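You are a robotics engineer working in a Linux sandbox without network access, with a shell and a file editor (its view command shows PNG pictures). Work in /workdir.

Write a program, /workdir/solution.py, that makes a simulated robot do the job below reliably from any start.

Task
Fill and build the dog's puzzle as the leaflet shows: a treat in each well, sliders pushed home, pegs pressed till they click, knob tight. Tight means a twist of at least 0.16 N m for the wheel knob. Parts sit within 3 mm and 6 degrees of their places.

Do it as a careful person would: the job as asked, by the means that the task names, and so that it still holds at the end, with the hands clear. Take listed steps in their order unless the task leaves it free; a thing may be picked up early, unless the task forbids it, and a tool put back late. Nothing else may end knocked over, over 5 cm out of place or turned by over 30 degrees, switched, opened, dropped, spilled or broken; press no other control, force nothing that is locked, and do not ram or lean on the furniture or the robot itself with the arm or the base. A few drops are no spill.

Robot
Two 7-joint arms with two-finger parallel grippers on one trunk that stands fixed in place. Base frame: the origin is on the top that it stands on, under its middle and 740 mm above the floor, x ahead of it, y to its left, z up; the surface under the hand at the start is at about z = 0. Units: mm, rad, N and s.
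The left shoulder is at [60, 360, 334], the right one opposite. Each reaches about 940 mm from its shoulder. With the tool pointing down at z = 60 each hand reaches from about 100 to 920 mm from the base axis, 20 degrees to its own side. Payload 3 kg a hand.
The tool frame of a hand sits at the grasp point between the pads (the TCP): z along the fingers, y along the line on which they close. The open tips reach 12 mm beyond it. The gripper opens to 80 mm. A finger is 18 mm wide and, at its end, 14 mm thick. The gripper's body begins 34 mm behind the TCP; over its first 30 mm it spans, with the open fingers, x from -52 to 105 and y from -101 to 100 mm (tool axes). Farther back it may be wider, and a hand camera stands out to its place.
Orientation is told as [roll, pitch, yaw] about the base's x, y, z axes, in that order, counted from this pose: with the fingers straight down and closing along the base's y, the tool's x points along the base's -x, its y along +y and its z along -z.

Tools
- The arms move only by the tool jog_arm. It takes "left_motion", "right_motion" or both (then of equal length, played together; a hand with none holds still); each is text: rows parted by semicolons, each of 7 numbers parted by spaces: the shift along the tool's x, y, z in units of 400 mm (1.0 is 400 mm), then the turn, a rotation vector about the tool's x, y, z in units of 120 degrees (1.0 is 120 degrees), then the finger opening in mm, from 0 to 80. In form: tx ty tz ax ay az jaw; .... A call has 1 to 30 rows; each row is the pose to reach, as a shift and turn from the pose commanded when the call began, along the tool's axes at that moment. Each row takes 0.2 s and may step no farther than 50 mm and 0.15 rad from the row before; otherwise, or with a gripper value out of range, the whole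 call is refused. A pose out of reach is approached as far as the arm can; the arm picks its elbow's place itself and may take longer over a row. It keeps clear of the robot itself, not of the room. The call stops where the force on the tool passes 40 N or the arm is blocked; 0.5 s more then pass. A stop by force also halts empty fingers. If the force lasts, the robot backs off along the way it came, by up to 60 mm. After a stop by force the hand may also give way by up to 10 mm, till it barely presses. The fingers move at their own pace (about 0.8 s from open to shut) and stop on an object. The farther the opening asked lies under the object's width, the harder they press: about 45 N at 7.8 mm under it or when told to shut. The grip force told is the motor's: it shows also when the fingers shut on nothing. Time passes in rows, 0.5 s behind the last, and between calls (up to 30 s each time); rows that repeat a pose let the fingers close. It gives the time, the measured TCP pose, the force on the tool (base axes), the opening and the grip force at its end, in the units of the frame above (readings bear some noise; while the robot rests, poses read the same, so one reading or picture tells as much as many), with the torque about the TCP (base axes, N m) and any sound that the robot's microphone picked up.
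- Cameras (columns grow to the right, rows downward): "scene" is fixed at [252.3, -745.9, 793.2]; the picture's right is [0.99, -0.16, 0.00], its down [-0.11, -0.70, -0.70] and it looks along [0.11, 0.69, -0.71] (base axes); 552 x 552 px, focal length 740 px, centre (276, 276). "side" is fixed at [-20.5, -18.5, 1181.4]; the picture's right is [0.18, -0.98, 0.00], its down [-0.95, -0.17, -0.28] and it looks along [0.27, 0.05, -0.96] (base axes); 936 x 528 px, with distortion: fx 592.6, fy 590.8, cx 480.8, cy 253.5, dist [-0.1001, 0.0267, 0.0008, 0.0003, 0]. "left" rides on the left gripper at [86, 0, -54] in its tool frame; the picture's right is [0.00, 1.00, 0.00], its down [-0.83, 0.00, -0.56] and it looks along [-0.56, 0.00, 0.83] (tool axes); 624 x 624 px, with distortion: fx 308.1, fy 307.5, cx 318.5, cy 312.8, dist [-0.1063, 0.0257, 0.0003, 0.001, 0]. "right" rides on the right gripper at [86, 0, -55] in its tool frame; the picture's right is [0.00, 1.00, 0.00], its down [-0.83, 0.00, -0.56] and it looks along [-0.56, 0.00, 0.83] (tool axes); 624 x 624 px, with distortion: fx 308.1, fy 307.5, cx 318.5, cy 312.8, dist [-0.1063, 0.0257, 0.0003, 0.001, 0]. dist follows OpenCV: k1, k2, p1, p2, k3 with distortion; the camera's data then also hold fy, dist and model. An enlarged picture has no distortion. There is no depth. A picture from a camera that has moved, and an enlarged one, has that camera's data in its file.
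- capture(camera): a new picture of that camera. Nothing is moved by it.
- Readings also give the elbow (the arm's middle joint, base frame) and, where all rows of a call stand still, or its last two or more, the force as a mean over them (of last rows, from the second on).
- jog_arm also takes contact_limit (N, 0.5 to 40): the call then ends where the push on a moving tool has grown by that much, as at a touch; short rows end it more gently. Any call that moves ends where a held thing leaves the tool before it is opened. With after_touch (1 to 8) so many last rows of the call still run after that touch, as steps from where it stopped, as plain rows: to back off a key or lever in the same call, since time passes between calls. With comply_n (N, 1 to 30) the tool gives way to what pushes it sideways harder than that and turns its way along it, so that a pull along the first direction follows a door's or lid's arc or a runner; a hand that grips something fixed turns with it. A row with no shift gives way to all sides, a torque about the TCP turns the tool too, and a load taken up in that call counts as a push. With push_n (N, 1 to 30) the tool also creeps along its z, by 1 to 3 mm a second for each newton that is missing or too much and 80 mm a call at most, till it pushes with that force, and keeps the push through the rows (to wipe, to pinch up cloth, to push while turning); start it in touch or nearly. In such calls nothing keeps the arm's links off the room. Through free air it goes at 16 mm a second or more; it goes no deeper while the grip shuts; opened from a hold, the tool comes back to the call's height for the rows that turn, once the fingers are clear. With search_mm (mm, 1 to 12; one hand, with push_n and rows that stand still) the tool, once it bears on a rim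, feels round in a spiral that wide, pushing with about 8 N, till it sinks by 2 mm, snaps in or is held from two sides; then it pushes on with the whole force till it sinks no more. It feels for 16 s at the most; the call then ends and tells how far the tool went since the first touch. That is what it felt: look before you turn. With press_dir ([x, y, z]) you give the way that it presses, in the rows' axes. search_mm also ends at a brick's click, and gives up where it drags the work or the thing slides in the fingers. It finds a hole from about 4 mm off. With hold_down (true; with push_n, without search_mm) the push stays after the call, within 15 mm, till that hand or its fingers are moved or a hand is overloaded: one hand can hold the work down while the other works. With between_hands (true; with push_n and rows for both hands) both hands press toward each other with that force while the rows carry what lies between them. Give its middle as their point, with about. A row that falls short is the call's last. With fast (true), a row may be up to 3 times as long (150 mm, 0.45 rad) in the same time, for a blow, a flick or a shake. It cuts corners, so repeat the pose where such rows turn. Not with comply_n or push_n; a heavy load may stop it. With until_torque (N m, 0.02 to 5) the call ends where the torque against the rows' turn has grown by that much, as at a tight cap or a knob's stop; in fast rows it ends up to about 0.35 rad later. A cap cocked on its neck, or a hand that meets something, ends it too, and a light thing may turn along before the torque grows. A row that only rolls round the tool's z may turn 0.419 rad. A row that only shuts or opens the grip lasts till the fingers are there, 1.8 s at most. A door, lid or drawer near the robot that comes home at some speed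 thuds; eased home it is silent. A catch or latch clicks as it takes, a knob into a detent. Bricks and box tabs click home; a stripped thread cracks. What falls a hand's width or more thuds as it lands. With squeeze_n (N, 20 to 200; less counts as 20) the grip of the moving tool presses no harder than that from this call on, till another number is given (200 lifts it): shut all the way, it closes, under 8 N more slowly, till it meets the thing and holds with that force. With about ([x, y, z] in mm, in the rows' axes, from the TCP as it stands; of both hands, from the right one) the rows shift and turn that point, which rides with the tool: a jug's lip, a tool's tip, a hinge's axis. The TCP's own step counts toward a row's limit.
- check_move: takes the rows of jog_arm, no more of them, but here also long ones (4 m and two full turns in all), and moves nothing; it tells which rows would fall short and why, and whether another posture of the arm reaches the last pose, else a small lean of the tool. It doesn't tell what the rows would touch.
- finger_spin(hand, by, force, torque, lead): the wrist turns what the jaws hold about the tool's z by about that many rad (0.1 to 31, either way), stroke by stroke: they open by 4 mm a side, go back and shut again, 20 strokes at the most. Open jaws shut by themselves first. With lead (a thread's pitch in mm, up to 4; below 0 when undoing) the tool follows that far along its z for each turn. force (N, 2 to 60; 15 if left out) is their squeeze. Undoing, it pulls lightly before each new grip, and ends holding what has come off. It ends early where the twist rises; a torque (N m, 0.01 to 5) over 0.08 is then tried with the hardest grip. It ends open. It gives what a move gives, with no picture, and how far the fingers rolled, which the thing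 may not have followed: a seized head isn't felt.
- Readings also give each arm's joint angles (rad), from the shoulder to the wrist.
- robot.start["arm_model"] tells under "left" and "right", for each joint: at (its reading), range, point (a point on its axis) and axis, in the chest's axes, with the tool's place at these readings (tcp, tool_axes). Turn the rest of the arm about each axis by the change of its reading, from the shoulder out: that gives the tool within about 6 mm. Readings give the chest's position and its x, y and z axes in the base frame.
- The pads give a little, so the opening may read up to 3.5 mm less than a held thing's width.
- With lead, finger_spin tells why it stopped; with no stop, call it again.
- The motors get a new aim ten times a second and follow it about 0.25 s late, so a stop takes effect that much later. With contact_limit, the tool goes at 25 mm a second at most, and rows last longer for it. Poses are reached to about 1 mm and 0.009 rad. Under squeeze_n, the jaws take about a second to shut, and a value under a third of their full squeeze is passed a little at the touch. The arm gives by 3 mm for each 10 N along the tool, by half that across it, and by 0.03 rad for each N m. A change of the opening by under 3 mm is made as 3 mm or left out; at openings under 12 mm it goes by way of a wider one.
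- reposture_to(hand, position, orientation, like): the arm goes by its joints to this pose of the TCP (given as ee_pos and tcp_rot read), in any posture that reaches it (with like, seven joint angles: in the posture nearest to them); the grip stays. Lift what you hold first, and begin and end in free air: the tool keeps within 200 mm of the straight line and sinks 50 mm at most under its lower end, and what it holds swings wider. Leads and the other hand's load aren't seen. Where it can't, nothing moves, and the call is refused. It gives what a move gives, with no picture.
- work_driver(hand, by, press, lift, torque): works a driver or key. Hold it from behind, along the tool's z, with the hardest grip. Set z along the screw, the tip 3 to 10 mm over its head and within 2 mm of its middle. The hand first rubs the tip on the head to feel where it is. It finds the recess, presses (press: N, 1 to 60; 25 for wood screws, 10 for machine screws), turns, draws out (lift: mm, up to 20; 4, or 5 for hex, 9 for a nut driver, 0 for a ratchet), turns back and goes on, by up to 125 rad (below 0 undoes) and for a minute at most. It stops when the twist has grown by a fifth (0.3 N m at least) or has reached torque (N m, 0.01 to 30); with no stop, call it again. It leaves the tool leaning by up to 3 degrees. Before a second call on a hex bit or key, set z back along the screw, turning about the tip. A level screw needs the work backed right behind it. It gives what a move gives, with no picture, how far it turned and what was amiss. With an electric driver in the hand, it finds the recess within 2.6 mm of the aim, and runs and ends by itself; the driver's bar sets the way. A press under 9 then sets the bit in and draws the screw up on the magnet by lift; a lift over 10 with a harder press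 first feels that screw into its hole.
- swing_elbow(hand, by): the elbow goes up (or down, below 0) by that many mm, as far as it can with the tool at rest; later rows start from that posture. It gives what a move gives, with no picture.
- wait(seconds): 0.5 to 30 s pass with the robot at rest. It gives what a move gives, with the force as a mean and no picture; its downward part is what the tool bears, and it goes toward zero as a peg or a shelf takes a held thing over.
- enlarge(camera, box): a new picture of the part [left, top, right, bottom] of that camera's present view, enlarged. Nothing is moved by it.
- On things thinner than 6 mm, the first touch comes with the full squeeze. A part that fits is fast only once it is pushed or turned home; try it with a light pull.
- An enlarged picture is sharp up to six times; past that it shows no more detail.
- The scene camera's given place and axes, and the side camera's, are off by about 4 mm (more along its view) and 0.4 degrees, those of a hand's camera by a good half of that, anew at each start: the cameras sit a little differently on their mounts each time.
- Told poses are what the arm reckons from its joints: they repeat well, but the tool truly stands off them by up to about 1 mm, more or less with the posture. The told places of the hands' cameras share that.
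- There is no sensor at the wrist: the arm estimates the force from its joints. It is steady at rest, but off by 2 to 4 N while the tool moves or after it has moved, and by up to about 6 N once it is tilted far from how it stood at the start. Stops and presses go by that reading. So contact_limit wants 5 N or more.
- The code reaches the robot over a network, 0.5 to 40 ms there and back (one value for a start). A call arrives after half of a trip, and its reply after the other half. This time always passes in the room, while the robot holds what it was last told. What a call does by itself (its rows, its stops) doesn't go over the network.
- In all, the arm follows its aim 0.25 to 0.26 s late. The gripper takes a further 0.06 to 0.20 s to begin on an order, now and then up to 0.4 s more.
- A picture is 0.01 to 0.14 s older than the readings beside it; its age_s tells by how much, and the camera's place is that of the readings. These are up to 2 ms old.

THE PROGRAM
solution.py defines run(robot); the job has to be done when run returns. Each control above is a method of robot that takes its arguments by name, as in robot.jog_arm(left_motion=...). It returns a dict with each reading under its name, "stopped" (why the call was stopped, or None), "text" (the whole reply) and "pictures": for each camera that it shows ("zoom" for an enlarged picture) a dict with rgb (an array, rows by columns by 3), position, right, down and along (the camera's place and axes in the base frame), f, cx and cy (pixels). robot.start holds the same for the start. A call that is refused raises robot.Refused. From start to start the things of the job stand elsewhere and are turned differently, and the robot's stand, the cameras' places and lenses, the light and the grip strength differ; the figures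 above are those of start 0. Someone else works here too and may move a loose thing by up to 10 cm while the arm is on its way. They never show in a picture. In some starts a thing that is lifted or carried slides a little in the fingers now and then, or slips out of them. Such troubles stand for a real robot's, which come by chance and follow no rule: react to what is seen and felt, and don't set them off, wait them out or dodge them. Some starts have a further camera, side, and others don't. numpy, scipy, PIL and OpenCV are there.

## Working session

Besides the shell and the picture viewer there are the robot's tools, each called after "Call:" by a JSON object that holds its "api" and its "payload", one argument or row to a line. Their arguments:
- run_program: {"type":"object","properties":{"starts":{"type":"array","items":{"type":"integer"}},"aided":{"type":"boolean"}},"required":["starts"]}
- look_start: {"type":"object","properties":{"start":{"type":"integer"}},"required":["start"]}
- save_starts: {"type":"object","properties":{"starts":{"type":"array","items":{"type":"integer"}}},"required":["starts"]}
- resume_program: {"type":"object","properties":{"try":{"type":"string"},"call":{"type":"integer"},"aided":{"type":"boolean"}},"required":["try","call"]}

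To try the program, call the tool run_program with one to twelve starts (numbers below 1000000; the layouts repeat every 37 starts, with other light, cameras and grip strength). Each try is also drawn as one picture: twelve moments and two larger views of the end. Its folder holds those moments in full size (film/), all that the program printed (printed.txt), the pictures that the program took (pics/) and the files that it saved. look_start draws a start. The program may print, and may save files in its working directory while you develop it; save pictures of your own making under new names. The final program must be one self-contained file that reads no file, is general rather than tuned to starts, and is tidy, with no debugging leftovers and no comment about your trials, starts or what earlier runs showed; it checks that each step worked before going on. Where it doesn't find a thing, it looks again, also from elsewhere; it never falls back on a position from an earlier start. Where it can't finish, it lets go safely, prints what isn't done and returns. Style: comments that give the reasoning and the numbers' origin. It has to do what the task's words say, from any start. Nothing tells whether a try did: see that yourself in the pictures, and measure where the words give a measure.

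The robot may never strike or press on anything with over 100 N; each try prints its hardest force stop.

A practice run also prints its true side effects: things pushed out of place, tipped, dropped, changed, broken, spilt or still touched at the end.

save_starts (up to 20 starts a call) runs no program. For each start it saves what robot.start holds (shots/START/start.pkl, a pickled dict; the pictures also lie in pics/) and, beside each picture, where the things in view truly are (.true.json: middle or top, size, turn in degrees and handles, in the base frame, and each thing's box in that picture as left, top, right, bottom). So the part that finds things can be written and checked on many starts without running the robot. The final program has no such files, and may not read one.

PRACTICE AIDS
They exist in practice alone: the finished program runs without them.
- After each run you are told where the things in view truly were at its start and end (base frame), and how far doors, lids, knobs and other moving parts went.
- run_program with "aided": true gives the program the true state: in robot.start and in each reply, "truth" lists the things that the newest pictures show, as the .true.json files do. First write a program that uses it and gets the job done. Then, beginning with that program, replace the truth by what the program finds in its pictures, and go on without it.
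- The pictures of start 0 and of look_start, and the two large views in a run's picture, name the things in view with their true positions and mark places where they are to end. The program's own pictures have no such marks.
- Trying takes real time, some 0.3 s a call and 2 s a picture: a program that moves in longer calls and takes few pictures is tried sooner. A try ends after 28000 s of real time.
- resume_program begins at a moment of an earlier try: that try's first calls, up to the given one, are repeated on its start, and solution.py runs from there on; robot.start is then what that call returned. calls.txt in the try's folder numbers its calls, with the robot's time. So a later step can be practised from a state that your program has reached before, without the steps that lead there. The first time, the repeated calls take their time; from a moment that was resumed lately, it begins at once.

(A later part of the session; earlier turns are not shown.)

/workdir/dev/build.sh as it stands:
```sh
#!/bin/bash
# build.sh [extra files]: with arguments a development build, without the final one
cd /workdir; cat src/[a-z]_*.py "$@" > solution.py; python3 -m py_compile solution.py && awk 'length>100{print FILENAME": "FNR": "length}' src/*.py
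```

Call:
{"api": "run_program", "payload": {
  "starts": [20,5,4,0],
  "aided": true
}}

```text
start 20: the program ran to its end; ended at 169 s after 162 calls; force stops 0; side effects: none; picture: runs/027_start20/film.png
truly, at the start (base frame, mm): puzzle board middle [315.0, -210.0, 37.0], turned -85.0 degrees; round dog treat middle [390.0, 290.0, 8.0], turned -88.0 degrees; round dog treat middle [176.0, 113.0, 8.0], turned -12.0 degrees; round dog treat middle [287.0, 51.0, 16.0], turned -46.0 degrees; round dog treat middle [272.0, 252.0, 11.0], turned -59.0 degrees; round dog treat middle [382.0, 42.0, 8.0], turned 82.0 degrees; round dog treat middle [344.0, 49.0, 11.0], turned -88.0 degrees; round dog treat middle [87.0, 215.0, 8.0], turned -90.0 degrees; round dog treat middle [332.0, 311.0, 8.0], turned -48.0 degrees; window wheel middle [566.0, 122.0, 11.0], turned 105.0 degrees; wheel collar middle [490.0, -84.0, 5.0], turned 170.0 degrees; puzzle slider middle [464.0, -517.0, 14.0], turned -167.0 degrees; puzzle slider middle [190.0, -582.0, 14.0], turned 76.0 degrees; red cone middle [334.0, -452.0, 21.0], turned -19.0 degrees; yellow cone middle [262.0, -461.0, 21.0], turned 28.0 degrees; blue cone middle [286.0, -577.0, 21.0], turned 110.0 degrees
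truly, at the end (base frame, mm): puzzle board middle [314.0, -209.0, 37.0], turned -84.0 degrees; round dog treat middle [390.0, 290.0, 8.0], turned -88.0 degrees; round dog treat middle [176.0, 113.0, 8.0], turned -12.0 degrees; round dog treat middle [287.0, 51.0, 16.0], turned -46.0 degrees; round dog treat middle [272.0, 252.0, 11.0], turned -59.0 degrees; round dog treat middle [382.0, 42.0, 8.0], turned 82.0 degrees; round dog treat middle [344.0, 49.0, 11.0], turned -88.0 degrees; round dog treat middle [87.0, 215.0, 8.0], turned -90.0 degrees; round dog treat middle [332.0, 311.0, 8.0], turned -48.0 degrees; window wheel middle [566.0, 122.0, 11.0], turned 105.0 degrees; wheel collar middle [490.0, -84.0, 5.0], turned 170.0 degrees; puzzle slider middle [464.0, -517.0, 14.0], turned -167.0 degrees; puzzle slider middle [190.0, -582.0, 14.0], turned 76.0 degrees; red cone middle [334.0, -452.0, 21.0], turned -19.0 degrees; yellow cone middle [262.0, -461.0, 21.0], turned 28.0 degrees; blue cone middle [286.0, -577.0, 21.0], turned 110.0 degrees
 t 169.1

start 5: the program ran to its end; ended at 144 s after 157 calls; force stops 0; side effects: none; picture: runs/027_start5/film.png
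truly, at the start (base frame, mm): puzzle board middle [334.0, -189.0, 37.0], turned -2.0 degrees; round dog treat middle [330.0, 188.0, 16.0], turned 17.0 degrees; round dog treat middle [311.0, 45.0, 8.0], turned 105.0 degrees; round dog treat middle [560.0, -49.0, 8.0], turned 176.0 degrees; round dog treat middle [229.0, 222.0, 8.0], turned -152.0 degrees; round dog treat middle [253.0, -8.0, 8.0], turned 0.0 degrees; round dog treat middle [403.0, -31.0, 8.0], turned 144.0 degrees; round dog treat middle [574.0, 112.0, 8.0], turned 75.0 degrees; round dog treat middle [121.0, 127.0, 8.0], turned -88.0 degrees; window wheel middle [463.0, 59.0, 11.0], turned -97.0 degrees; wheel collar middle [510.0, -50.0, 5.0], turned -90.0 degrees; puzzle slider middle [391.0, -478.0, 14.0], turned 77.0 degrees; puzzle slider middle [570.0, -316.0, 14.0], turned -163.0 degrees; red cone middle [174.0, -509.0, 21.0], turned 103.0 degrees; yellow cone middle [442.0, -540.0, 21.0], turned 101.0 degrees; blue cone middle [277.0, -381.0, 21.0], turned -39.0 degrees
truly, at the end (base frame, mm): puzzle board middle [334.0, -189.0, 37.0], turned -2.0 degrees; round dog treat middle [330.0, 188.0, 16.0], turned 17.0 degrees; round dog treat middle [311.0, 45.0, 8.0], turned 105.0 degrees; round dog treat middle [560.0, -49.0, 8.0], turned 176.0 degrees; round dog treat middle [229.0, 222.0, 8.0], turned -152.0 degrees; round dog treat middle [253.0, -8.0, 8.0], turned 0.0 degrees; round dog treat middle [403.0, -31.0, 8.0], turned 144.0 degrees; round dog treat middle [574.0, 112.0, 8.0], turned 75.0 degrees; round dog treat middle [121.0, 127.0, 8.0], turned -88.0 degrees; window wheel middle [463.0, 59.0, 11.0], turned -97.0 degrees; wheel collar middle [510.0, -50.0, 5.0], turned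 -90.0 degrees; puzzle slider middle [391.0, -478.0, 14.0], turned 77.0 degrees; puzzle slider middle [570.0, -316.0, 14.0], turned -163.0 degrees; red cone middle [174.0, -509.0, 21.0], turned 103.0 degrees; yellow cone middle [442.0, -540.0, 21.0], turned 101.0 degrees; blue cone middle [277.0, -381.0, 21.0], turned -39.0 degrees
 t 143.9

start 4: the program ran to its end; ended at 170 s after 161 calls; force stops 0; side effects: none; picture: runs/027_start4/film.png
truly, at the start (base frame, mm): puzzle board middle [388.0, -30.0, 37.0], turned -90.0 degrees; round dog treat middle [137.0, 134.0, 8.0], turned -4.0 degrees; round dog treat middle [246.0, 232.0, 8.0], turned -10.0 degrees; round dog treat middle [191.0, 295.0, 8.0], turned 153.0 degrees; round dog treat middle [287.0, 163.0, 8.0], turned -47.0 degrees; round dog treat middle [369.0, 319.0, 16.0], turned 116.0 degrees; round dog treat middle [176.0, -37.0, 8.0], turned 39.0 degrees; round dog treat middle [543.0, 108.0, 8.0], turned -174.0 degrees; round dog treat middle [537.0, -80.0, 8.0], turned 96.0 degrees; window wheel middle [477.0, 254.0, 11.0], turned 97.0 degrees; wheel collar middle [570.0, 372.0, 5.0], turned -171.0 degrees; puzzle slider middle [288.0, -359.0, 14.0], turned 104.0 degrees; puzzle slider middle [153.0, -249.0, 14.0], turned -17.0 degrees; red cone middle [327.0, -441.0, 21.0], turned -41.0 degrees; yellow cone middle [209.0, -175.0, 21.0], turned 131.0 degrees; blue cone middle [301.0, -289.0, 21.0], turned -62.0 degrees
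truly, at the end (base frame, mm): puzzle board middle [386.0, -30.0, 37.0], turned -91.0 degrees; round dog treat middle [137.0, 134.0, 8.0], turned -4.0 degrees; round dog treat middle [246.0, 232.0, 8.0], turned -10.0 degrees; round dog treat middle [191.0, 295.0, 8.0], turned 153.0 degrees; round dog treat middle [287.0, 163.0, 8.0], turned -47.0 degrees; round dog treat middle [369.0, 319.0, 16.0], turned 116.0 degrees; round dog treat middle [176.0, -37.0, 8.0], turned 39.0 degrees; round dog treat middle [543.0, 108.0, 8.0], turned -174.0 degrees; round dog treat middle [537.0, -80.0, 8.0], turned 96.0 degrees; window wheel middle [477.0, 254.0, 11.0], turned 97.0 degrees; wheel collar middle [570.0, 372.0, 5.0], turned -171.0 degrees; puzzle slider middle [288.0, -359.0, 14.0], turned 104.0 degrees; puzzle slider middle [153.0, -249.0, 14.0], turned -17.0 degrees; red cone middle [327.0, -441.0, 21.0], turned -41.0 degrees; yellow cone middle [209.0, -175.0, 21.0], turned 131.0 degrees; blue cone middle [301.0, -289.0, 21.0], turned -62.0 degrees
 t 170.1

start 0: the program ran to its end; ended at 166 s after 151 calls; force stops 1, the hardest at 40 N; side effects: none; picture: runs/027_start0/film.png
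truly, at the start (base frame, mm): puzzle board middle [388.0, 20.0, 37.0], turned -90.0 degrees; round dog treat middle [565.0, 263.0, 8.0], turned 44.0 degrees; round dog treat middle [369.0, 200.0, 11.0], turned -3.0 degrees; round dog treat middle [570.0, 72.0, 8.0], turned 163.0 degrees; round dog treat middle [138.0, 262.0, 8.0], turned -97.0 degrees; round dog treat middle [184.0, 343.0, 8.0], turned -36.0 degrees; round dog treat middle [479.0, 378.0, 8.0], turned -174.0 degrees; round dog treat middle [214.0, 102.0, 8.0], turned 12.0 degrees; round dog treat middle [234.0, 54.0, 8.0], turned 79.0 degrees; window wheel middle [479.0, 261.0, 11.0], turned -86.0 degrees; wheel collar middle [575.0, 531.0, 5.0], turned -65.0 degrees; puzzle slider middle [537.0, -69.0, 14.0], turned -169.0 degrees; puzzle slider middle [378.0, -194.0, 14.0], turned 78.0 degrees; red cone middle [555.0, -332.0, 21.0], turned 95.0 degrees; yellow cone middle [538.0, -207.0, 21.0], turned 9.0 degrees; blue cone middle [296.0, -319.0, 21.0], turned 71.0 degrees
truly, at the end (base frame, mm): puzzle board middle [388.0, 20.0, 37.0], turned -90.0 degrees; round dog treat middle [565.0, 263.0, 8.0], turned 44.0 degrees; round dog treat middle [369.0, 200.0, 11.0], turned -3.0 degrees; round dog treat middle [570.0, 72.0, 8.0], turned 163.0 degrees; round dog treat middle [138.0, 262.0, 8.0], turned -97.0 degrees; round dog treat middle [184.0, 343.0, 8.0], turned -36.0 degrees; round dog treat middle [479.0, 378.0, 8.0], turned -174.0 degrees; round dog treat middle [214.0, 102.0, 8.0], turned 12.0 degrees; round dog treat middle [234.0, 54.0, 8.0], turned 79.0 degrees; window wheel middle [479.0, 261.0, 11.0], turned -86.0 degrees; wheel collar middle [575.0, 531.0, 5.0], turned -65.0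 degrees; puzzle slider middle [537.0, -69.0, 14.0], turned -169.0 degrees; puzzle slider middle [378.0, -194.0, 14.0], turned 78.0 degrees; red cone middle [555.0, -332.0, 21.0], turned 95.0 degrees; yellow cone middle [538.0, -207.0, 21.0], turned 9.0 degrees; blue cone middle [296.0, -319.0, 21.0], turned 71.0 degrees
 t 165.8
```

```bash
cd /workdir; for s in 20 5 4 0; do echo == $s; sed 's/  */ /g; s/\.0\b//g; s/, /,/g' runs/027_start$s/log.txt | awk '/inspect/{p=!p; print substr($0,1,75); next} p&&/lower|call jog/{print substr($0,1,60) (length($0)>110? " ... " substr($0,length($0)-52) : substr($0,61))} /^[a-z]/{print}' ; done
```

```text
== 20
[ 99.4] inspect v39 first peg -> [-116.9,-8.9,41] yaw -0 tilt 0 dir 0 0.78 
[ 111.9] lower left err [-0.3,-0,0] F [-1,1.9,-1.2]
[ 113.6] call jog_arm left {} at [295.3,-92.7,68.7] F [-4,6.7,14.4] q3 0.4
[ 114.5] call jog_arm left {} at [295.4,-92.8,68.7] F [-3.7,7.4,19.4] q3 0.4
[ 115.4] call jog_arm left {} at [295.1,-92.3,67.8] F [-3.4,5.6,20.9] q3 0.4
[ 116.3] call jog_arm left {} heard: snap at [294.7,-90.8,63.5] F [-3,6.8,19.6] q3 0.39
[ 117.5] inspect v42 first peg -> [-118,-8,35] yaw -0 tilt 0 dir 0 0.82 [-1
[ 159.4] inspect v54 second peg -> [117.9,-7.5,41] yaw -0 tilt 0 dir 0 0.83
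[ 164.4] lower left err [-0.3,-0,-0.4] F [-1.6,2.5,-1.3]
[ 166.2] call jog_arm left {} at [317.6,-328,68.3] F [-2.3,3.7,9.1] q3 0.52
[ 167.1] call jog_arm left {} at [317.6,-328.3,67.8] F [-3.5,4,12.8] q3 0.52
[ 168] call jog_arm left {} heard: snap at [316.9,-327.3,63.8] F [-2.5,3.3,12.1] q3 0.51
[ 169.1] inspect v57 second peg -> [117.9,-7.8,35] yaw -0 tilt 0 dir 0 0.82
== 5
[ 90.8] inspect v44 first peg -> [-118.3,-8.2,41] yaw 0 tilt 0 dir 0 0.71 [
[ 94.7] lower left err [-0.2,0.4,0.3] F [1.2,-1.6,3.1]
[ 96.4] call jog_arm left {} at [212.7,-197.1,70] F [0.5,1.2,11.8] q3 0.34
[ 97.4] call jog_arm left {} at [212.7,-196.2,66.8] F [2,2.1,11.6] q3 0.34
[ 98.3] call jog_arm left {} heard: snap at [212.3,-196.1,65.3] F [1.6,3.7,15.1] q3 0.34
[ 99.4] inspect v47 first peg -> [-118,-7.8,35] yaw 0 tilt 0 dir 0 0.76 [-1
[ 128.4] inspect v55 second peg -> [117.3,-7.1,41] yaw 0 tilt 0 dir 0 0.75 
[ 138.2] lower left err [-0.4,0.3,1] F [2.2,0.2,4.7]
[ 139.9] call jog_arm left {} at [452.4,-201.9,69] F [1.1,1.7,11.8] q3 0.07
[ 140.8] call jog_arm left {} at [452.3,-202,68.2] F [2.1,3.1,14.2] q3 0.07
[ 141.8] call jog_arm left {} at [452.1,-201.9,67.6] F [-0.5,2.9,18.5] q3 0.07
[ 142.7] call jog_arm left {} heard: snap at [451.9,-200.8,63.5] F [-3.1,4,16.2] q3 0.07
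[ 143.9] inspect v58 second peg -> [118,-7.9,35] yaw 0 tilt 0 dir 0 0.82 [1
== 4
[ 80] inspect v31 first peg -> [-116.5,-8.4,41] yaw -0 tilt 0 dir 0 0.83 [-
[ 85.1] lower right err [-0.6,-0.4,-0.9] F [-1,0.3,2.2]
[ 86.8] call jog_arm right {} at [378.9,88.4,68] F [-2.5,0,11.7] q3 0.48
[ 87.8] call jog_arm right {} at [378.7,88.3,67.6] F [-2.5,0.4,15.6] q3 0.48
[ 88.7] call jog_arm right {} heard: snap at [378.6,88,64.3] F [-1,-0.3,13.8] q3 0.47
[ 89.9] inspect v34 first peg -> [-117.4,-8.7,35] yaw -0 tilt 0 dir 0 0.81 
[ 158.4] inspect v52 second peg -> [120.1,-8.5,41] yaw -0 tilt 0 dir 0 0.86
[ 164.4] lower left err [-0.9,0.2,0.2] F [1.1,-2,0.7]
[ 166.1] call jog_arm left {} at [376.8,-147.5,68.6] F [0.2,0.5,11.6] q3 0.56
[ 167.1] call jog_arm left {} at [377.3,-147.7,68.5] F [-1.4,3.3,18] q3 0.56
[ 168] call jog_arm left {} at [377.2,-147.3,67.8] F [-1.3,2.9,20.6] q3 0.56
[ 169] call jog_arm left {} heard: snap at [376.8,-145.4,63.5] F [1.6,3.5,19.2] q3 0.56
[ 170.1] inspect v55 second peg -> [118.2,-8.1,35] yaw -0 tilt 0 dir 0 0.9 
== 0
[ 54.2] inspect v30 first peg -> [-118.7,-7.6,41] yaw 0 tilt 0 dir 0 0.79 [
[ 64.3] lower right err [-0.2,0.7,0.4] F [-0.7,-0.8,-0.8]
[ 67] call jog_arm right {} at [380.1,139.5,66.7] F [-1.7,-2.8,12.6] q3 0.22
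[ 67.9] call jog_arm right {} heard: snap at [379.7,138.6,63] F [-1.3,-2.4,9] q3 0.22
[ 69.1] inspect v33 first peg -> [-117.8,-8.2,35] yaw -0 tilt 0 dir 0 0.78 
[ 149.1] inspect v45 second peg -> [116,-7.9,41] yaw -0 tilt 0 dir 0 0.69 [
[ 158.5] lower left err [-0.2,0.3,-0.5] F [0.1,1,-0.5]
[ 160.2] call jog_arm left {} at [379.6,-100,68.4] F [-1.5,2,11.9] q3 0.16
[ 161.2] call jog_arm left {} at [379.6,-99.9,68.2] F [-2,1.6,15.7] q3 0.16
[ 162.1] call jog_arm left {} at [379.9,-100.2,67.8] F [-2.6,2.3,19.7] q3 0.16
[ 163.1] call jog_arm left {} at [379.8,-100.5,67.3] F [-2.1,2.9,23.5] q3 0.15
[ 164.1] call jog_arm left {} heard: snap | stopped in row 2 ... d one at [378.9,-100.2,63.3] F [-1.2,0.6,2.5] q3 0.16
[ 165.8] inspect v48 second peg -> [117.8,-7.5,35] yaw -0 tilt 0 dir 0 0.81
```

```bash
cd /workdir; dev/build.sh dev/wrap.py
```

```text
(no output)
```

Call:
{"api": "run_program", "payload": {
  "starts": [1,2,6,7,8,10,11,12],
  "aided": true
}}

```text
start 1: the program ran to its end; ended at 722 s after 533 calls; force stops 1, the hardest at 40 N; side effects: none; picture: runs/028_start1/film.png
truly, at the start (base frame, mm): puzzle board middle [424.0, -146.0, 37.0], turned 93.0 degrees; round dog treat middle [259.0, -33.0, 8.0], turned 102.0 degrees; round dog treat middle [212.0, 256.0, 8.0], turned 18.0 degrees; round dog treat middle [438.0, 69.0, 8.0], turned -86.0 degrees; round dog treat middle [98.0, 88.0, 8.0], turned -178.0 degrees; round dog treat middle [197.0, 76.0, 8.0], turned -42.0 degrees; round dog treat middle [115.0, 215.0, 8.0], turned -63.0 degrees; round dog treat middle [205.0, -127.0, 8.0], turned -42.0 degrees; round dog treat middle [280.0, 195.0, 11.0], turned -96.0 degrees; window wheel middle [526.0, 98.0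, 11.0], turned -83.0 degrees; wheel collar middle [585.0, 196.0, 5.0], turned 162.0 degrees; puzzle slider middle [151.0, -170.0, 14.0], turned 84.0 degrees; puzzle slider middle [248.0, -190.0, 14.0], turned -161.0 degrees; red cone middle [261.0, -585.0, 21.0], turned -5.0 degrees; yellow cone middle [411.0, -442.0, 21.0], turned -172.0 degrees; blue cone middle [298.0, -506.0, 21.0], turned -25.0 degrees
truly, at the end (base frame, mm): puzzle board middle [425.0, -148.0, 37.0], turned 93.0 degrees; round dog treat middle [354.0, -151.0, 16.0], turned 162.0 degrees; round dog treat middle [490.0, -198.0, 16.0], turned -12.0 degrees; round dog treat middle [401.0, -175.0, 16.0], turned -116.0 degrees; round dog treat middle [368.0, -269.0, 16.0], turned -43.0 degrees; round dog treat middle [399.0, -123.0, 16.0], turned -7.0 degrees; round dog treat middle [486.0, -92.0, 16.0], turned 11.0 degrees; window wheel middle [385.0, -149.0, 42.0], turned 93.0 degrees; wheel collar middle [385.0, -150.0, 58.0], turned 155.0 degrees; puzzle slider middle [356.0, -33.0, 45.0], turned 93.0 degrees; puzzle slider middle [367.0, -268.0, 45.0], turned -87.0 degrees; red cone middle [491.0, -199.0, 45.0], turned 40.0 degrees; yellow cone middle [489.0, -145.0, 45.0], turned -97.0 degrees; blue cone middle [486.0, -91.0, 45.0], turned 50.0 degrees; wheel knob middle [385.0, -150.0, 72.0], turned -126.0 degrees; stop peg middle [427.0, -30.0, 36.0], turned 112.0 degrees
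treat 3: the fingers stopped at 1 mm, not on the treat
first slider: the slider stays 2.1 mm above its seat
The puzzle is filled and built.
 t 721.5

start 2: the program ran to its end; ended at 707 s after 537 calls; force stops 0; side effects: none; picture: runs/028_start2/film.png
truly, at the start (base frame, mm): puzzle board middle [355.0, -122.0, 37.0], turned -87.0 degrees; round dog treat middle [513.0, 141.0, 17.0], turned -33.0 degrees; round dog treat middle [141.0, 116.0, 8.0], turned 117.0 degrees; round dog treat middle [173.0, -66.0, 8.0], turned -64.0 degrees; round dog treat middle [367.0, 288.0, 8.0], turned -101.0 degrees; round dog treat middle [487.0, 209.0, 8.0], turned 98.0 degrees; round dog treat middle [85.0, -117.0, 8.0], turned -19.0 degrees; round dog treat middle [383.0, 219.0, 8.0], turned 44.0 degrees; round dog treat middle [157.0, -165.0, 8.0], turned -150.0 degrees; window wheel middle [416.0, 116.0, 11.0], turned -91.0 degrees; wheel collar middle [511.0, 147.0, 5.0], turned -124.0 degrees; puzzle slider middle [205.0, -342.0, 14.0], turned 92.0 degrees; puzzle slider middle [504.0, -481.0, 14.0], turned -121.0 degrees; red cone middle [489.0, -339.0, 21.0], turned 93.0 degrees; yellow cone middle [340.0, -516.0, 21.0], turned -112.0 degrees; blue cone middle [402.0, -491.0, 21.0], turned -10.0 degrees
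truly, at the end (base frame, mm): puzzle board middle [354.0, -122.0, 37.0], turned -86.0 degrees; round dog treat middle [425.0, -116.0, 16.0], turned -18.0 degrees; round dog treat middle [288.0, -73.0, 16.0], turned 59.0 degrees; round dog treat middle [424.0, -236.0, 16.0], turned -160.0 degrees; round dog treat middle [377.0, -93.0, 16.0], turned 53.0 degrees; round dog treat middle [293.0, -180.0, 16.0], turned -78.0 degrees; round dog treat middle [409.0, 0.0, 16.0], turned 14.0 degrees; window wheel middle [393.0, -119.0, 42.0], turned -87.0 degrees; wheel collar middle [394.0, -119.0, 58.0], turned -138.0 degrees; puzzle slider middle [425.0, -236.0, 45.0], turned 94.0 degrees; puzzle slider middle [408.0, -1.0, 45.0], turned -87.0 degrees; red cone middle [287.0, -72.0, 45.0], turned 78.0 degrees; yellow cone middle [291.0, -126.0, 45.0], turned -22.0 degrees; blue cone middle [294.0, -181.0, 45.0], turned 5.0 degrees; wheel knob middle [394.0, -120.0, 72.0], turned -165.0 degrees; stop peg middle [354.0, -240.0, 35.0], turned -56.0 degrees
The puzzle is filled and built.
 t 706.7

start 6: the program ran to its end; ended at 557 s after 540 calls; force stops 0; side effects: none; picture: runs/028_start6/film.png
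truly, at the start (base frame, mm): puzzle board middle [388.0, 70.0, 37.0], turned -90.0 degrees; round dog treat middle [326.0, 361.0, 16.0], turned 22.0 degrees; round dog treat middle [219.0, 375.0, 8.0], turned 18.0 degrees; round dog treat middle [540.0, 472.0, 8.0], turned 0.0 degrees; round dog treat middle [456.0, 305.0, 8.0], turned -104.0 degrees; round dog treat middle [198.0, 186.0, 8.0], turned -55.0 degrees; round dog treat middle [530.0, 528.0, 8.0], turned 10.0 degrees; round dog treat middle [558.0, 24.0, 8.0], turned -110.0 degrees; round dog treat middle [210.0, 116.0, 8.0], turned -8.0 degrees; window wheel middle [634.0, 409.0, 11.0], turned -168.0 degrees; wheel collar middle [535.0, 75.0, 5.0], turned -146.0 degrees; puzzle slider middle [203.0, -25.0, 14.0], turned -21.0 degrees; puzzle slider middle [278.0, -180.0, 14.0], turned 93.0 degrees; red cone middle [383.0, -344.0, 21.0], turned -120.0 degrees; yellow cone middle [79.0, -205.0, 21.0], turned 22.0 degrees; blue cone middle [572.0, -44.0, 21.0], turned 106.0 degrees
truly, at the end (base frame, mm): puzzle board middle [388.0, 69.0, 37.0], turned -90.0 degrees; round dog treat middle [450.0, -48.0, 16.0], turned -20.0 degrees; round dog treat middle [325.0, 16.0, 16.0], turned 79.0 degrees; round dog treat middle [412.0, 42.0, 16.0], turned 0.0 degrees; round dog treat middle [413.0, 97.0, 16.0], turned -133.0 degrees; round dog treat middle [323.0, 70.0, 16.0], turned -98.0 degrees; round dog treat middle [459.0, 70.0, 16.0], turned -20.0 degrees; round dog treat middle [450.0, 187.0, 16.0], turned -97.0 degrees; round dog treat middle [324.0, 123.0, 16.0], turned -40.0 degrees; window wheel middle [428.0, 69.0, 42.0], turned -90.0 degrees; wheel collar middle [429.0, 69.0, 58.0], turned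 -178.0 degrees; puzzle slider middle [203.0, -25.0, 14.0], turned -21.0 degrees; puzzle slider middle [278.0, -180.0, 14.0], turned 93.0 degrees; red cone middle [383.0, -344.0, 21.0], turned -120.0 degrees; yellow cone middle [79.0, -205.0, 21.0], turned 22.0 degrees; blue cone middle [572.0, -44.0, 21.0], turned 106.0 degrees
wheel: the wheel slipped out of the fingers
knob: the knob is not seen in its place
knob: the knob can't be put there as it is held
knob: the knob can't be put there as it is held
knob: the knob can't be put there as it is held
knob: the knob sits too far off the wrist's axis
knob: the knob sits too far off the wrist's axis
knob: the knob stays 3.4 mm above its seat
knob: the knob stays 3.1 mm above its seat
knob: the knob stays 3.1 mm above its seat
knob: the knob stays 4.1 mm above its seat
knob: the knob stays 6.1 mm above its seat
knob: the knob can't be put there as it is held
Not done: knob, first slider, second slider, first peg, second peg, red cone, yellow cone, blue cone
 t 557.2

start 7: the program ran to its end; ended at 712 s after 544 calls; force stops 0; side effects: none; picture: runs/028_start7/film.png
truly, at the start (base frame, mm): puzzle board middle [384.0, -25.0, 37.0], turned -88.0 degrees; round dog treat middle [164.0, 14.0, 8.0], turned 50.0 degrees; round dog treat middle [353.0, 259.0, 16.0], turned -3.0 degrees; round dog treat middle [452.0, 247.0, 11.0], turned 2.0 degrees; round dog treat middle [281.0, 203.0, 16.0], turned -72.0 degrees; round dog treat middle [484.0, 329.0, 8.0], turned -168.0 degrees; round dog treat middle [239.0, -23.0, 8.0], turned 66.0 degrees; round dog treat middle [197.0, 335.0, 8.0], turned -93.0 degrees; round dog treat middle [397.0, 287.0, 8.0], turned 136.0 degrees; window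 wheel middle [576.0, 252.0, 11.0], turned 167.0 degrees; wheel collar middle [445.0, 228.0, 5.0], turned -68.0 degrees; puzzle slider middle [574.0, -39.0, 14.0], turned -64.0 degrees; puzzle slider middle [219.0, -255.0, 14.0], turned -92.0 degrees; red cone middle [277.0, -321.0, 21.0], turned 42.0 degrees; yellow cone middle [367.0, -272.0, 21.0], turned -52.0 degrees; blue cone middle [401.0, -347.0, 21.0], turned -105.0 degrees
truly, at the end (base frame, mm): puzzle board middle [383.0, -27.0, 37.0], turned -87.0 degrees; round dog treat middle [319.0, -31.0, 16.0], turned 60.0 degrees; round dog treat middle [439.0, 94.0, 16.0], turned -32.0 degrees; round dog treat middle [316.0, 25.0, 16.0], turned 4.0 degrees; round dog treat middle [409.0, -52.0, 16.0], turned -101.0 degrees; round dog treat middle [453.0, -24.0, 16.0], turned -167.0 degrees; round dog treat middle [404.0, -1.0, 16.0], turned 51.0 degrees; round dog treat middle [321.0, -83.0, 16.0], turned 132.0 degrees; round dog treat middle [451.0, -142.0, 16.0], turned 92.0 degrees; window wheel middle [423.0, -25.0, 42.0], turned -87.0 degrees; wheel collar middle [422.0, -25.0, 58.0], turned -97.0 degrees; puzzle slider middle [439.0, 93.0, 45.0], turned -87.0 degrees; puzzle slider middle [451.0, -142.0, 45.0], turned -87.0 degrees; red cone middle [316.0, 23.0, 45.0], turned 102.0 degrees; yellow cone middle [318.0, -31.0, 45.0], turned -116.0 degrees; blue cone middle [321.0, -85.0, 45.0], turned -105.0 degrees
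treat 5: the fingers stopped at 0 mm, not on the treat
The puzzle is filled and built.
 t 711.7

start 8: the program ran to its end; ended at 657 s after 501 calls; force stops 0; side effects: none; picture: runs/028_start8/film.png
truly, at the start (base frame, mm): puzzle board middle [415.0, 41.0, 37.0], turned 171.0 degrees; round dog treat middle [177.0, 159.0, 8.0], turned -96.0 degrees; round dog treat middle [423.0, 425.0, 8.0], turned 143.0 degrees; round dog treat middle [481.0, 452.0, 8.0], turned 78.0 degrees; round dog treat middle [587.0, 325.0, 8.0], turned -160.0 degrees; round dog treat middle [392.0, 198.0, 8.0], turned 26.0 degrees; round dog treat middle [128.0, 168.0, 8.0], turned 176.0 degrees; round dog treat middle [494.0, 546.0, 8.0], turned 112.0 degrees; round dog treat middle [312.0, 290.0, 16.0], turned 14.0 degrees; window wheel middle [462.0, 323.0, 11.0], turned -87.0 degrees; wheel collar middle [467.0, 203.0, 5.0], turned 89.0 degrees; puzzle slider middle [296.0, -267.0, 14.0], turned -114.0 degrees; puzzle slider middle [223.0, -267.0, 14.0], turned 138.0 degrees; red cone middle [295.0, -165.0, 21.0], turned -129.0 degrees; yellow cone middle [164.0, -95.0, 21.0], turned -84.0 degrees; blue cone middle [379.0, -270.0, 21.0], turned 29.0 degrees
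truly, at the end (base frame, mm): puzzle board middle [410.0, 42.0, 37.0], turned 172.0 degrees; round dog treat middle [419.0, 105.0, 16.0], turned -144.0 degrees; round dog treat middle [518.0, -37.0, 16.0], turned 97.0 degrees; round dog treat middle [433.0, 14.0, 16.0], turned 64.0 degrees; round dog treat middle [379.0, 21.0, 16.0], turned 156.0 degrees; round dog treat middle [285.0, -2.0, 16.0], turned -15.0 degrees; round dog treat middle [366.0, 113.0, 16.0], turned 147.0 degrees; round dog treat middle [399.0, -29.0, 16.0], turned 37.0 degrees; round dog treat middle [474.0, 96.0, 16.0], turned -4.0 degrees; window wheel middle [405.0, 3.0, 42.0], turned 171.0 degrees; wheel collar middle [405.0, 2.0, 58.0], turned 75.0 degrees; puzzle slider middle [518.0, -37.0, 45.0], turned -8.0 degrees; puzzle slider middle [284.0, -3.0, 45.0], turned -8.0 degrees; red cone middle [473.0, 97.0, 45.0], turned -84.0 degrees; yellow cone middle [420.0, 105.0, 45.0], turned -83.0 degrees; blue cone middle [366.0, 113.0, 45.0], turned 58.0 degrees
treat 5: the treat is no longer where it was seen
The puzzle is filled and built.
 t 656.8

start 10: the program ran to its end; ended at 742 s after 562 calls; force stops 0; side effects: none; picture: runs/028_start10/film.png
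truly, at the start (base frame, mm): puzzle board middle [398.0, -44.0, 37.0], turned -88.0 degrees; round dog treat middle [267.0, 466.0, 8.0], turned -68.0 degrees; round dog treat middle [174.0, 330.0, 8.0], turned 175.0 degrees; round dog treat middle [220.0, 202.0, 8.0], turned 126.0 degrees; round dog treat middle [347.0, 382.0, 16.0], turned 61.0 degrees; round dog treat middle [467.0, 344.0, 8.0], turned 53.0 degrees; round dog treat middle [555.0, 351.0, 8.0], turned 90.0 degrees; round dog treat middle [478.0, 283.0, 8.0], turned -32.0 degrees; round dog treat middle [561.0, 55.0, 8.0], turned -111.0 degrees; window wheel middle [473.0, 191.0, 11.0], turned -95.0 degrees; wheel collar middle [471.0, 393.0, 5.0], turned -77.0 degrees; puzzle slider middle [391.0, -327.0, 14.0], turned 14.0 degrees; puzzle slider middle [345.0, -509.0, 14.0], turned 147.0 degrees; red cone middle [154.0, -179.0, 21.0], turned 150.0 degrees; yellow cone middle [232.0, -49.0, 21.0], turned -70.0 degrees; blue cone middle [238.0, -417.0, 21.0], turned 59.0 degrees
truly, at the end (base frame, mm): puzzle board middle [395.0, -45.0, 37.0], turned -87.0 degrees; round dog treat middle [332.0, -47.0, 16.0], turned -169.0 degrees; round dog treat middle [336.0, -101.0, 16.0], turned 27.0 degrees; round dog treat middle [463.0, -158.0, 16.0], turned 55.0 degrees; round dog treat middle [328.0, 7.0, 16.0], turned 30.0 degrees; round dog treat middle [422.0, -71.0, 16.0], turned 21.0 degrees; round dog treat middle [465.0, -37.0, 16.0], turned 73.0 degrees; round dog treat middle [450.0, 77.0, 16.0], turned -70.0 degrees; round dog treat middle [418.0, -17.0, 16.0], turned -128.0 degrees; window wheel middle [435.0, -42.0, 42.0], turned -86.0 degrees; wheel collar middle [434.0, -42.0,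 58.0], turned -135.0 degrees; puzzle slider middle [451.0, 77.0, 45.0], turned 93.0 degrees; puzzle slider middle [464.0, -159.0, 45.0], turned -86.0 degrees; red cone middle [328.0, 6.0, 45.0], turned 121.0 degrees; yellow cone middle [332.0, -49.0, 45.0], turned -100.0 degrees; blue cone middle [334.0, -102.0, 45.0], turned -31.0 degrees
treat 4: the treat is no longer where it was seen
second slider: the slider stays 4.7 mm above its seat
second slider: the slider stays 4.3 mm above its seat
second slider: the slider stays 4.1 mm above its seat
The puzzle is filled and built.
 t 742.2

start 11: the program ran to its end; ended at 687 s after 702 calls; force stops 10, the hardest at 64 N; side effects: none; picture: runs/028_start11/film.png
truly, at the start (base frame, mm): puzzle board middle [315.0, -123.0, 37.0], turned 3.0 degrees; round dog treat middle [404.0, 251.0, 8.0], turned 121.0 degrees; round dog treat middle [575.0, 119.0, 8.0], turned 7.0 degrees; round dog treat middle [140.0, 57.0, 8.0], turned 105.0 degrees; round dog treat middle [146.0, 220.0, 8.0], turned 129.0 degrees; round dog treat middle [476.0, 221.0, 12.0], turned 30.0 degrees; round dog treat middle [206.0, 238.0, 8.0], turned 78.0 degrees; round dog treat middle [307.0, 96.0, 16.0], turned 73.0 degrees; round dog treat middle [446.0, 22.0, 8.0], turned -24.0 degrees; window wheel middle [469.0, 123.0, 11.0], turned -98.0 degrees; wheel collar middle [458.0, 216.0, 5.0], turned -110.0 degrees; puzzle slider middle [207.0, -414.0, 14.0], turned 138.0 degrees; puzzle slider middle [233.0, -324.0, 14.0], turned -68.0 degrees; red cone middle [494.0, -531.0, 21.0], turned 40.0 degrees; yellow cone middle [210.0, -502.0, 21.0], turned -68.0 degrees; blue cone middle [310.0, -496.0, 21.0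], turned 107.0 degrees
truly, at the end (base frame, mm): puzzle board middle [321.0, -104.0, 37.0], turned 9.0 degrees; round dog treat middle [344.0, -78.0, 16.0], turned 112.0 degrees; round dog treat middle [195.0, -61.0, 16.0], turned -32.0 degrees; round dog treat middle [429.0, -20.0, 16.0], turned 49.0 degrees; round dog treat middle [383.0, -162.0, 16.0], turned 150.0 degrees; round dog treat middle [278.0, -177.0, 16.0], turned 3.0 degrees; round dog treat middle [329.0, -170.0, 16.0], turned 97.0 degrees; round dog treat middle [293.0, -85.0, 16.0], turned 34.0 degrees; round dog treat middle [311.0, -35.0, 16.0], turned -33.0 degrees; window wheel middle [315.0, -65.0, 42.0], turned 8.0 degrees; wheel collar middle [315.0, -64.0, 58.0], turned -122.0 degrees; puzzle slider middle [207.0, -414.0, 14.0], turned 138.0 degrees; puzzle slider middle [195.0, -62.0, 45.0], turned 8.0 degrees; red cone middle [494.0, -531.0, 21.0], turned 40.0 degrees; yellow cone middle [210.0, -502.0, 21.0], turned -68.0 degrees; blue cone middle [310.0, -496.0, 21.0], turned 107.0 degrees
first slider: no hand gets a close view
second slider: no hand can take the slider where it lies
second slider: no hand gets a close view
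second slider: no hand gets a close view
second slider: no hand gets a close view
second slider: no hand gets a close view
second slider: no hand gets a close view
second slider: no hand can take the slider where it lies
second slider: no hand can take the slider where it lies
second slider: no hand can take the slider where it lies
second slider: no hand can take the slider where it lies
second slider: no hand can take the slider where it lies
second slider: no hand gets a close view
Not done: second slider, first peg, second peg, red cone, yellow cone, blue cone
 t 686.5

start 12: the program ran to its end; ended at 291 s after 337 calls; force stops 0; side effects: none; picture: runs/028_start12/film.png
truly, at the start (base frame, mm): puzzle board middle [362.0, -133.0, 37.0], turned 1.0 degrees; round dog treat middle [190.0, 191.0, 8.0], turned -71.0 degrees; round dog treat middle [175.0, 302.0, 8.0], turned 35.0 degrees; round dog treat middle [507.0, 234.0, 8.0], turned 95.0 degrees; round dog treat middle [461.0, 207.0, 8.0], turned 52.0 degrees; round dog treat middle [334.0, 24.0, 8.0], turned -19.0 degrees; round dog treat middle [75.0, -4.0, 8.0], turned -90.0 degrees; round dog treat middle [134.0, -38.0, 8.0], turned 33.0 degrees; round dog treat middle [122.0, 250.0, 8.0], turned 5.0 degrees; window wheel middle [499.0, 72.0, 11.0], turned -75.0 degrees; wheel collar middle [468.0, 290.0, 5.0], turned 116.0 degrees; puzzle slider middle [619.0, -409.0, 14.0], turned 113.0 degrees; puzzle slider middle [546.0, -292.0, 14.0], turned -58.0 degrees; red cone middle [300.0, -463.0, 21.0], turned -5.0 degrees; yellow cone middle [167.0, -543.0, 21.0], turned -30.0 degrees; blue cone middle [417.0, -459.0, 21.0], turned 51.0 degrees
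truly, at the end (base frame, mm): puzzle board middle [362.0, -133.0, 37.0], turned 1.0 degrees; round dog treat middle [478.0, -69.0, 16.0], turned -147.0 degrees; round dog treat middle [309.0, -199.0, 16.0], turned 21.0 degrees; round dog treat middle [336.0, -110.0, 16.0], turned 110.0 degrees; round dog treat middle [388.0, -108.0, 16.0], turned 8.0 degrees; round dog treat middle [359.0, -62.0, 16.0], turned -19.0 degrees; round dog treat middle [75.0, -4.0, 8.0], turned -90.0 degrees; round dog treat middle [243.0, -74.0, 16.0], turned 47.0 degrees; round dog treat middle [363.0, -198.0, 16.0], turned 65.0 degrees; window wheel middle [499.0, 72.0, 11.0], turned -75.0 degrees; wheel collar middle [468.0, 290.0, 5.0], turned 116.0 degrees; puzzle slider middle [619.0, -409.0, 14.0], turned 113.0 degrees; puzzle slider middle [546.0, -292.0, 14.0], turned -58.0 degrees; red cone middle [300.0, -463.0, 21.0], turned -5.0 degrees; yellow cone middle [167.0, -543.0, 21.0], turned -30.0 degrees; blue cone middle [417.0, -459.0, 21.0], turned 51.0 degrees
treat 8: no treat is to be seen
treat 8: no hand gets a close view
treat 8: no hand gets a close view
treat 8: no hand gets a close view
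treat 8: no hand gets a close view
treat 8: no hand gets a close view
treat 8: no hand gets a close view
treat 8: no hand gets a close view
treat 8: no hand gets a close view
treat 8: no hand gets a close view
treat 8: no hand gets a close view
treat 8: no hand gets a close view
Not done: treat 8, wheel, collar, knob, first slider, second slider, first peg, second peg, red cone, yellow cone, blue cone
 t 291.3
```

```bash
cd /workdir; ls; wc -l src/*.py; ls runs | tail -20; cat tmp/lg.sh
```

```text
__pycache__
dev
pics
runs
shots
solution.py
src
start0
tmp
    88 src/a_head.py
   271 src/b_motion.py
   135 src/c_shapes.py
   273 src/d_view.py
    69 src/e_colour.py
   225 src/f_find.py
   235 src/g_scene.py
   389 src/h_plan.py
   375 src/i_worker.py
   375 src/j_job.py
  2435 total
024_start20
024_start5
024_start9
025_start0
026_start1
026_start20
026_start3
026_start4
027_start0
027_start20
027_start4
027_start5
028_start1
028_start10
028_start11
028_start12
028_start2
028_start6
028_start7
028_start8
#!/bin/bash
# lg.sh run from-pattern to-pattern [width]
sed -n "/$2/,/$3/p" /workdir/runs/$1/log.txt | sed 's/  */ /g; s/\.0\b//g; s/, /,/g; s/ yaw 0 tilt 0 dir 0//; s/\[ /[/' | sed "s/np.float64//g; s/\(\.[0-9][0-9]\)[0-9]\{5,\}/\1/g" | cut -c1-${4:-190}
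```

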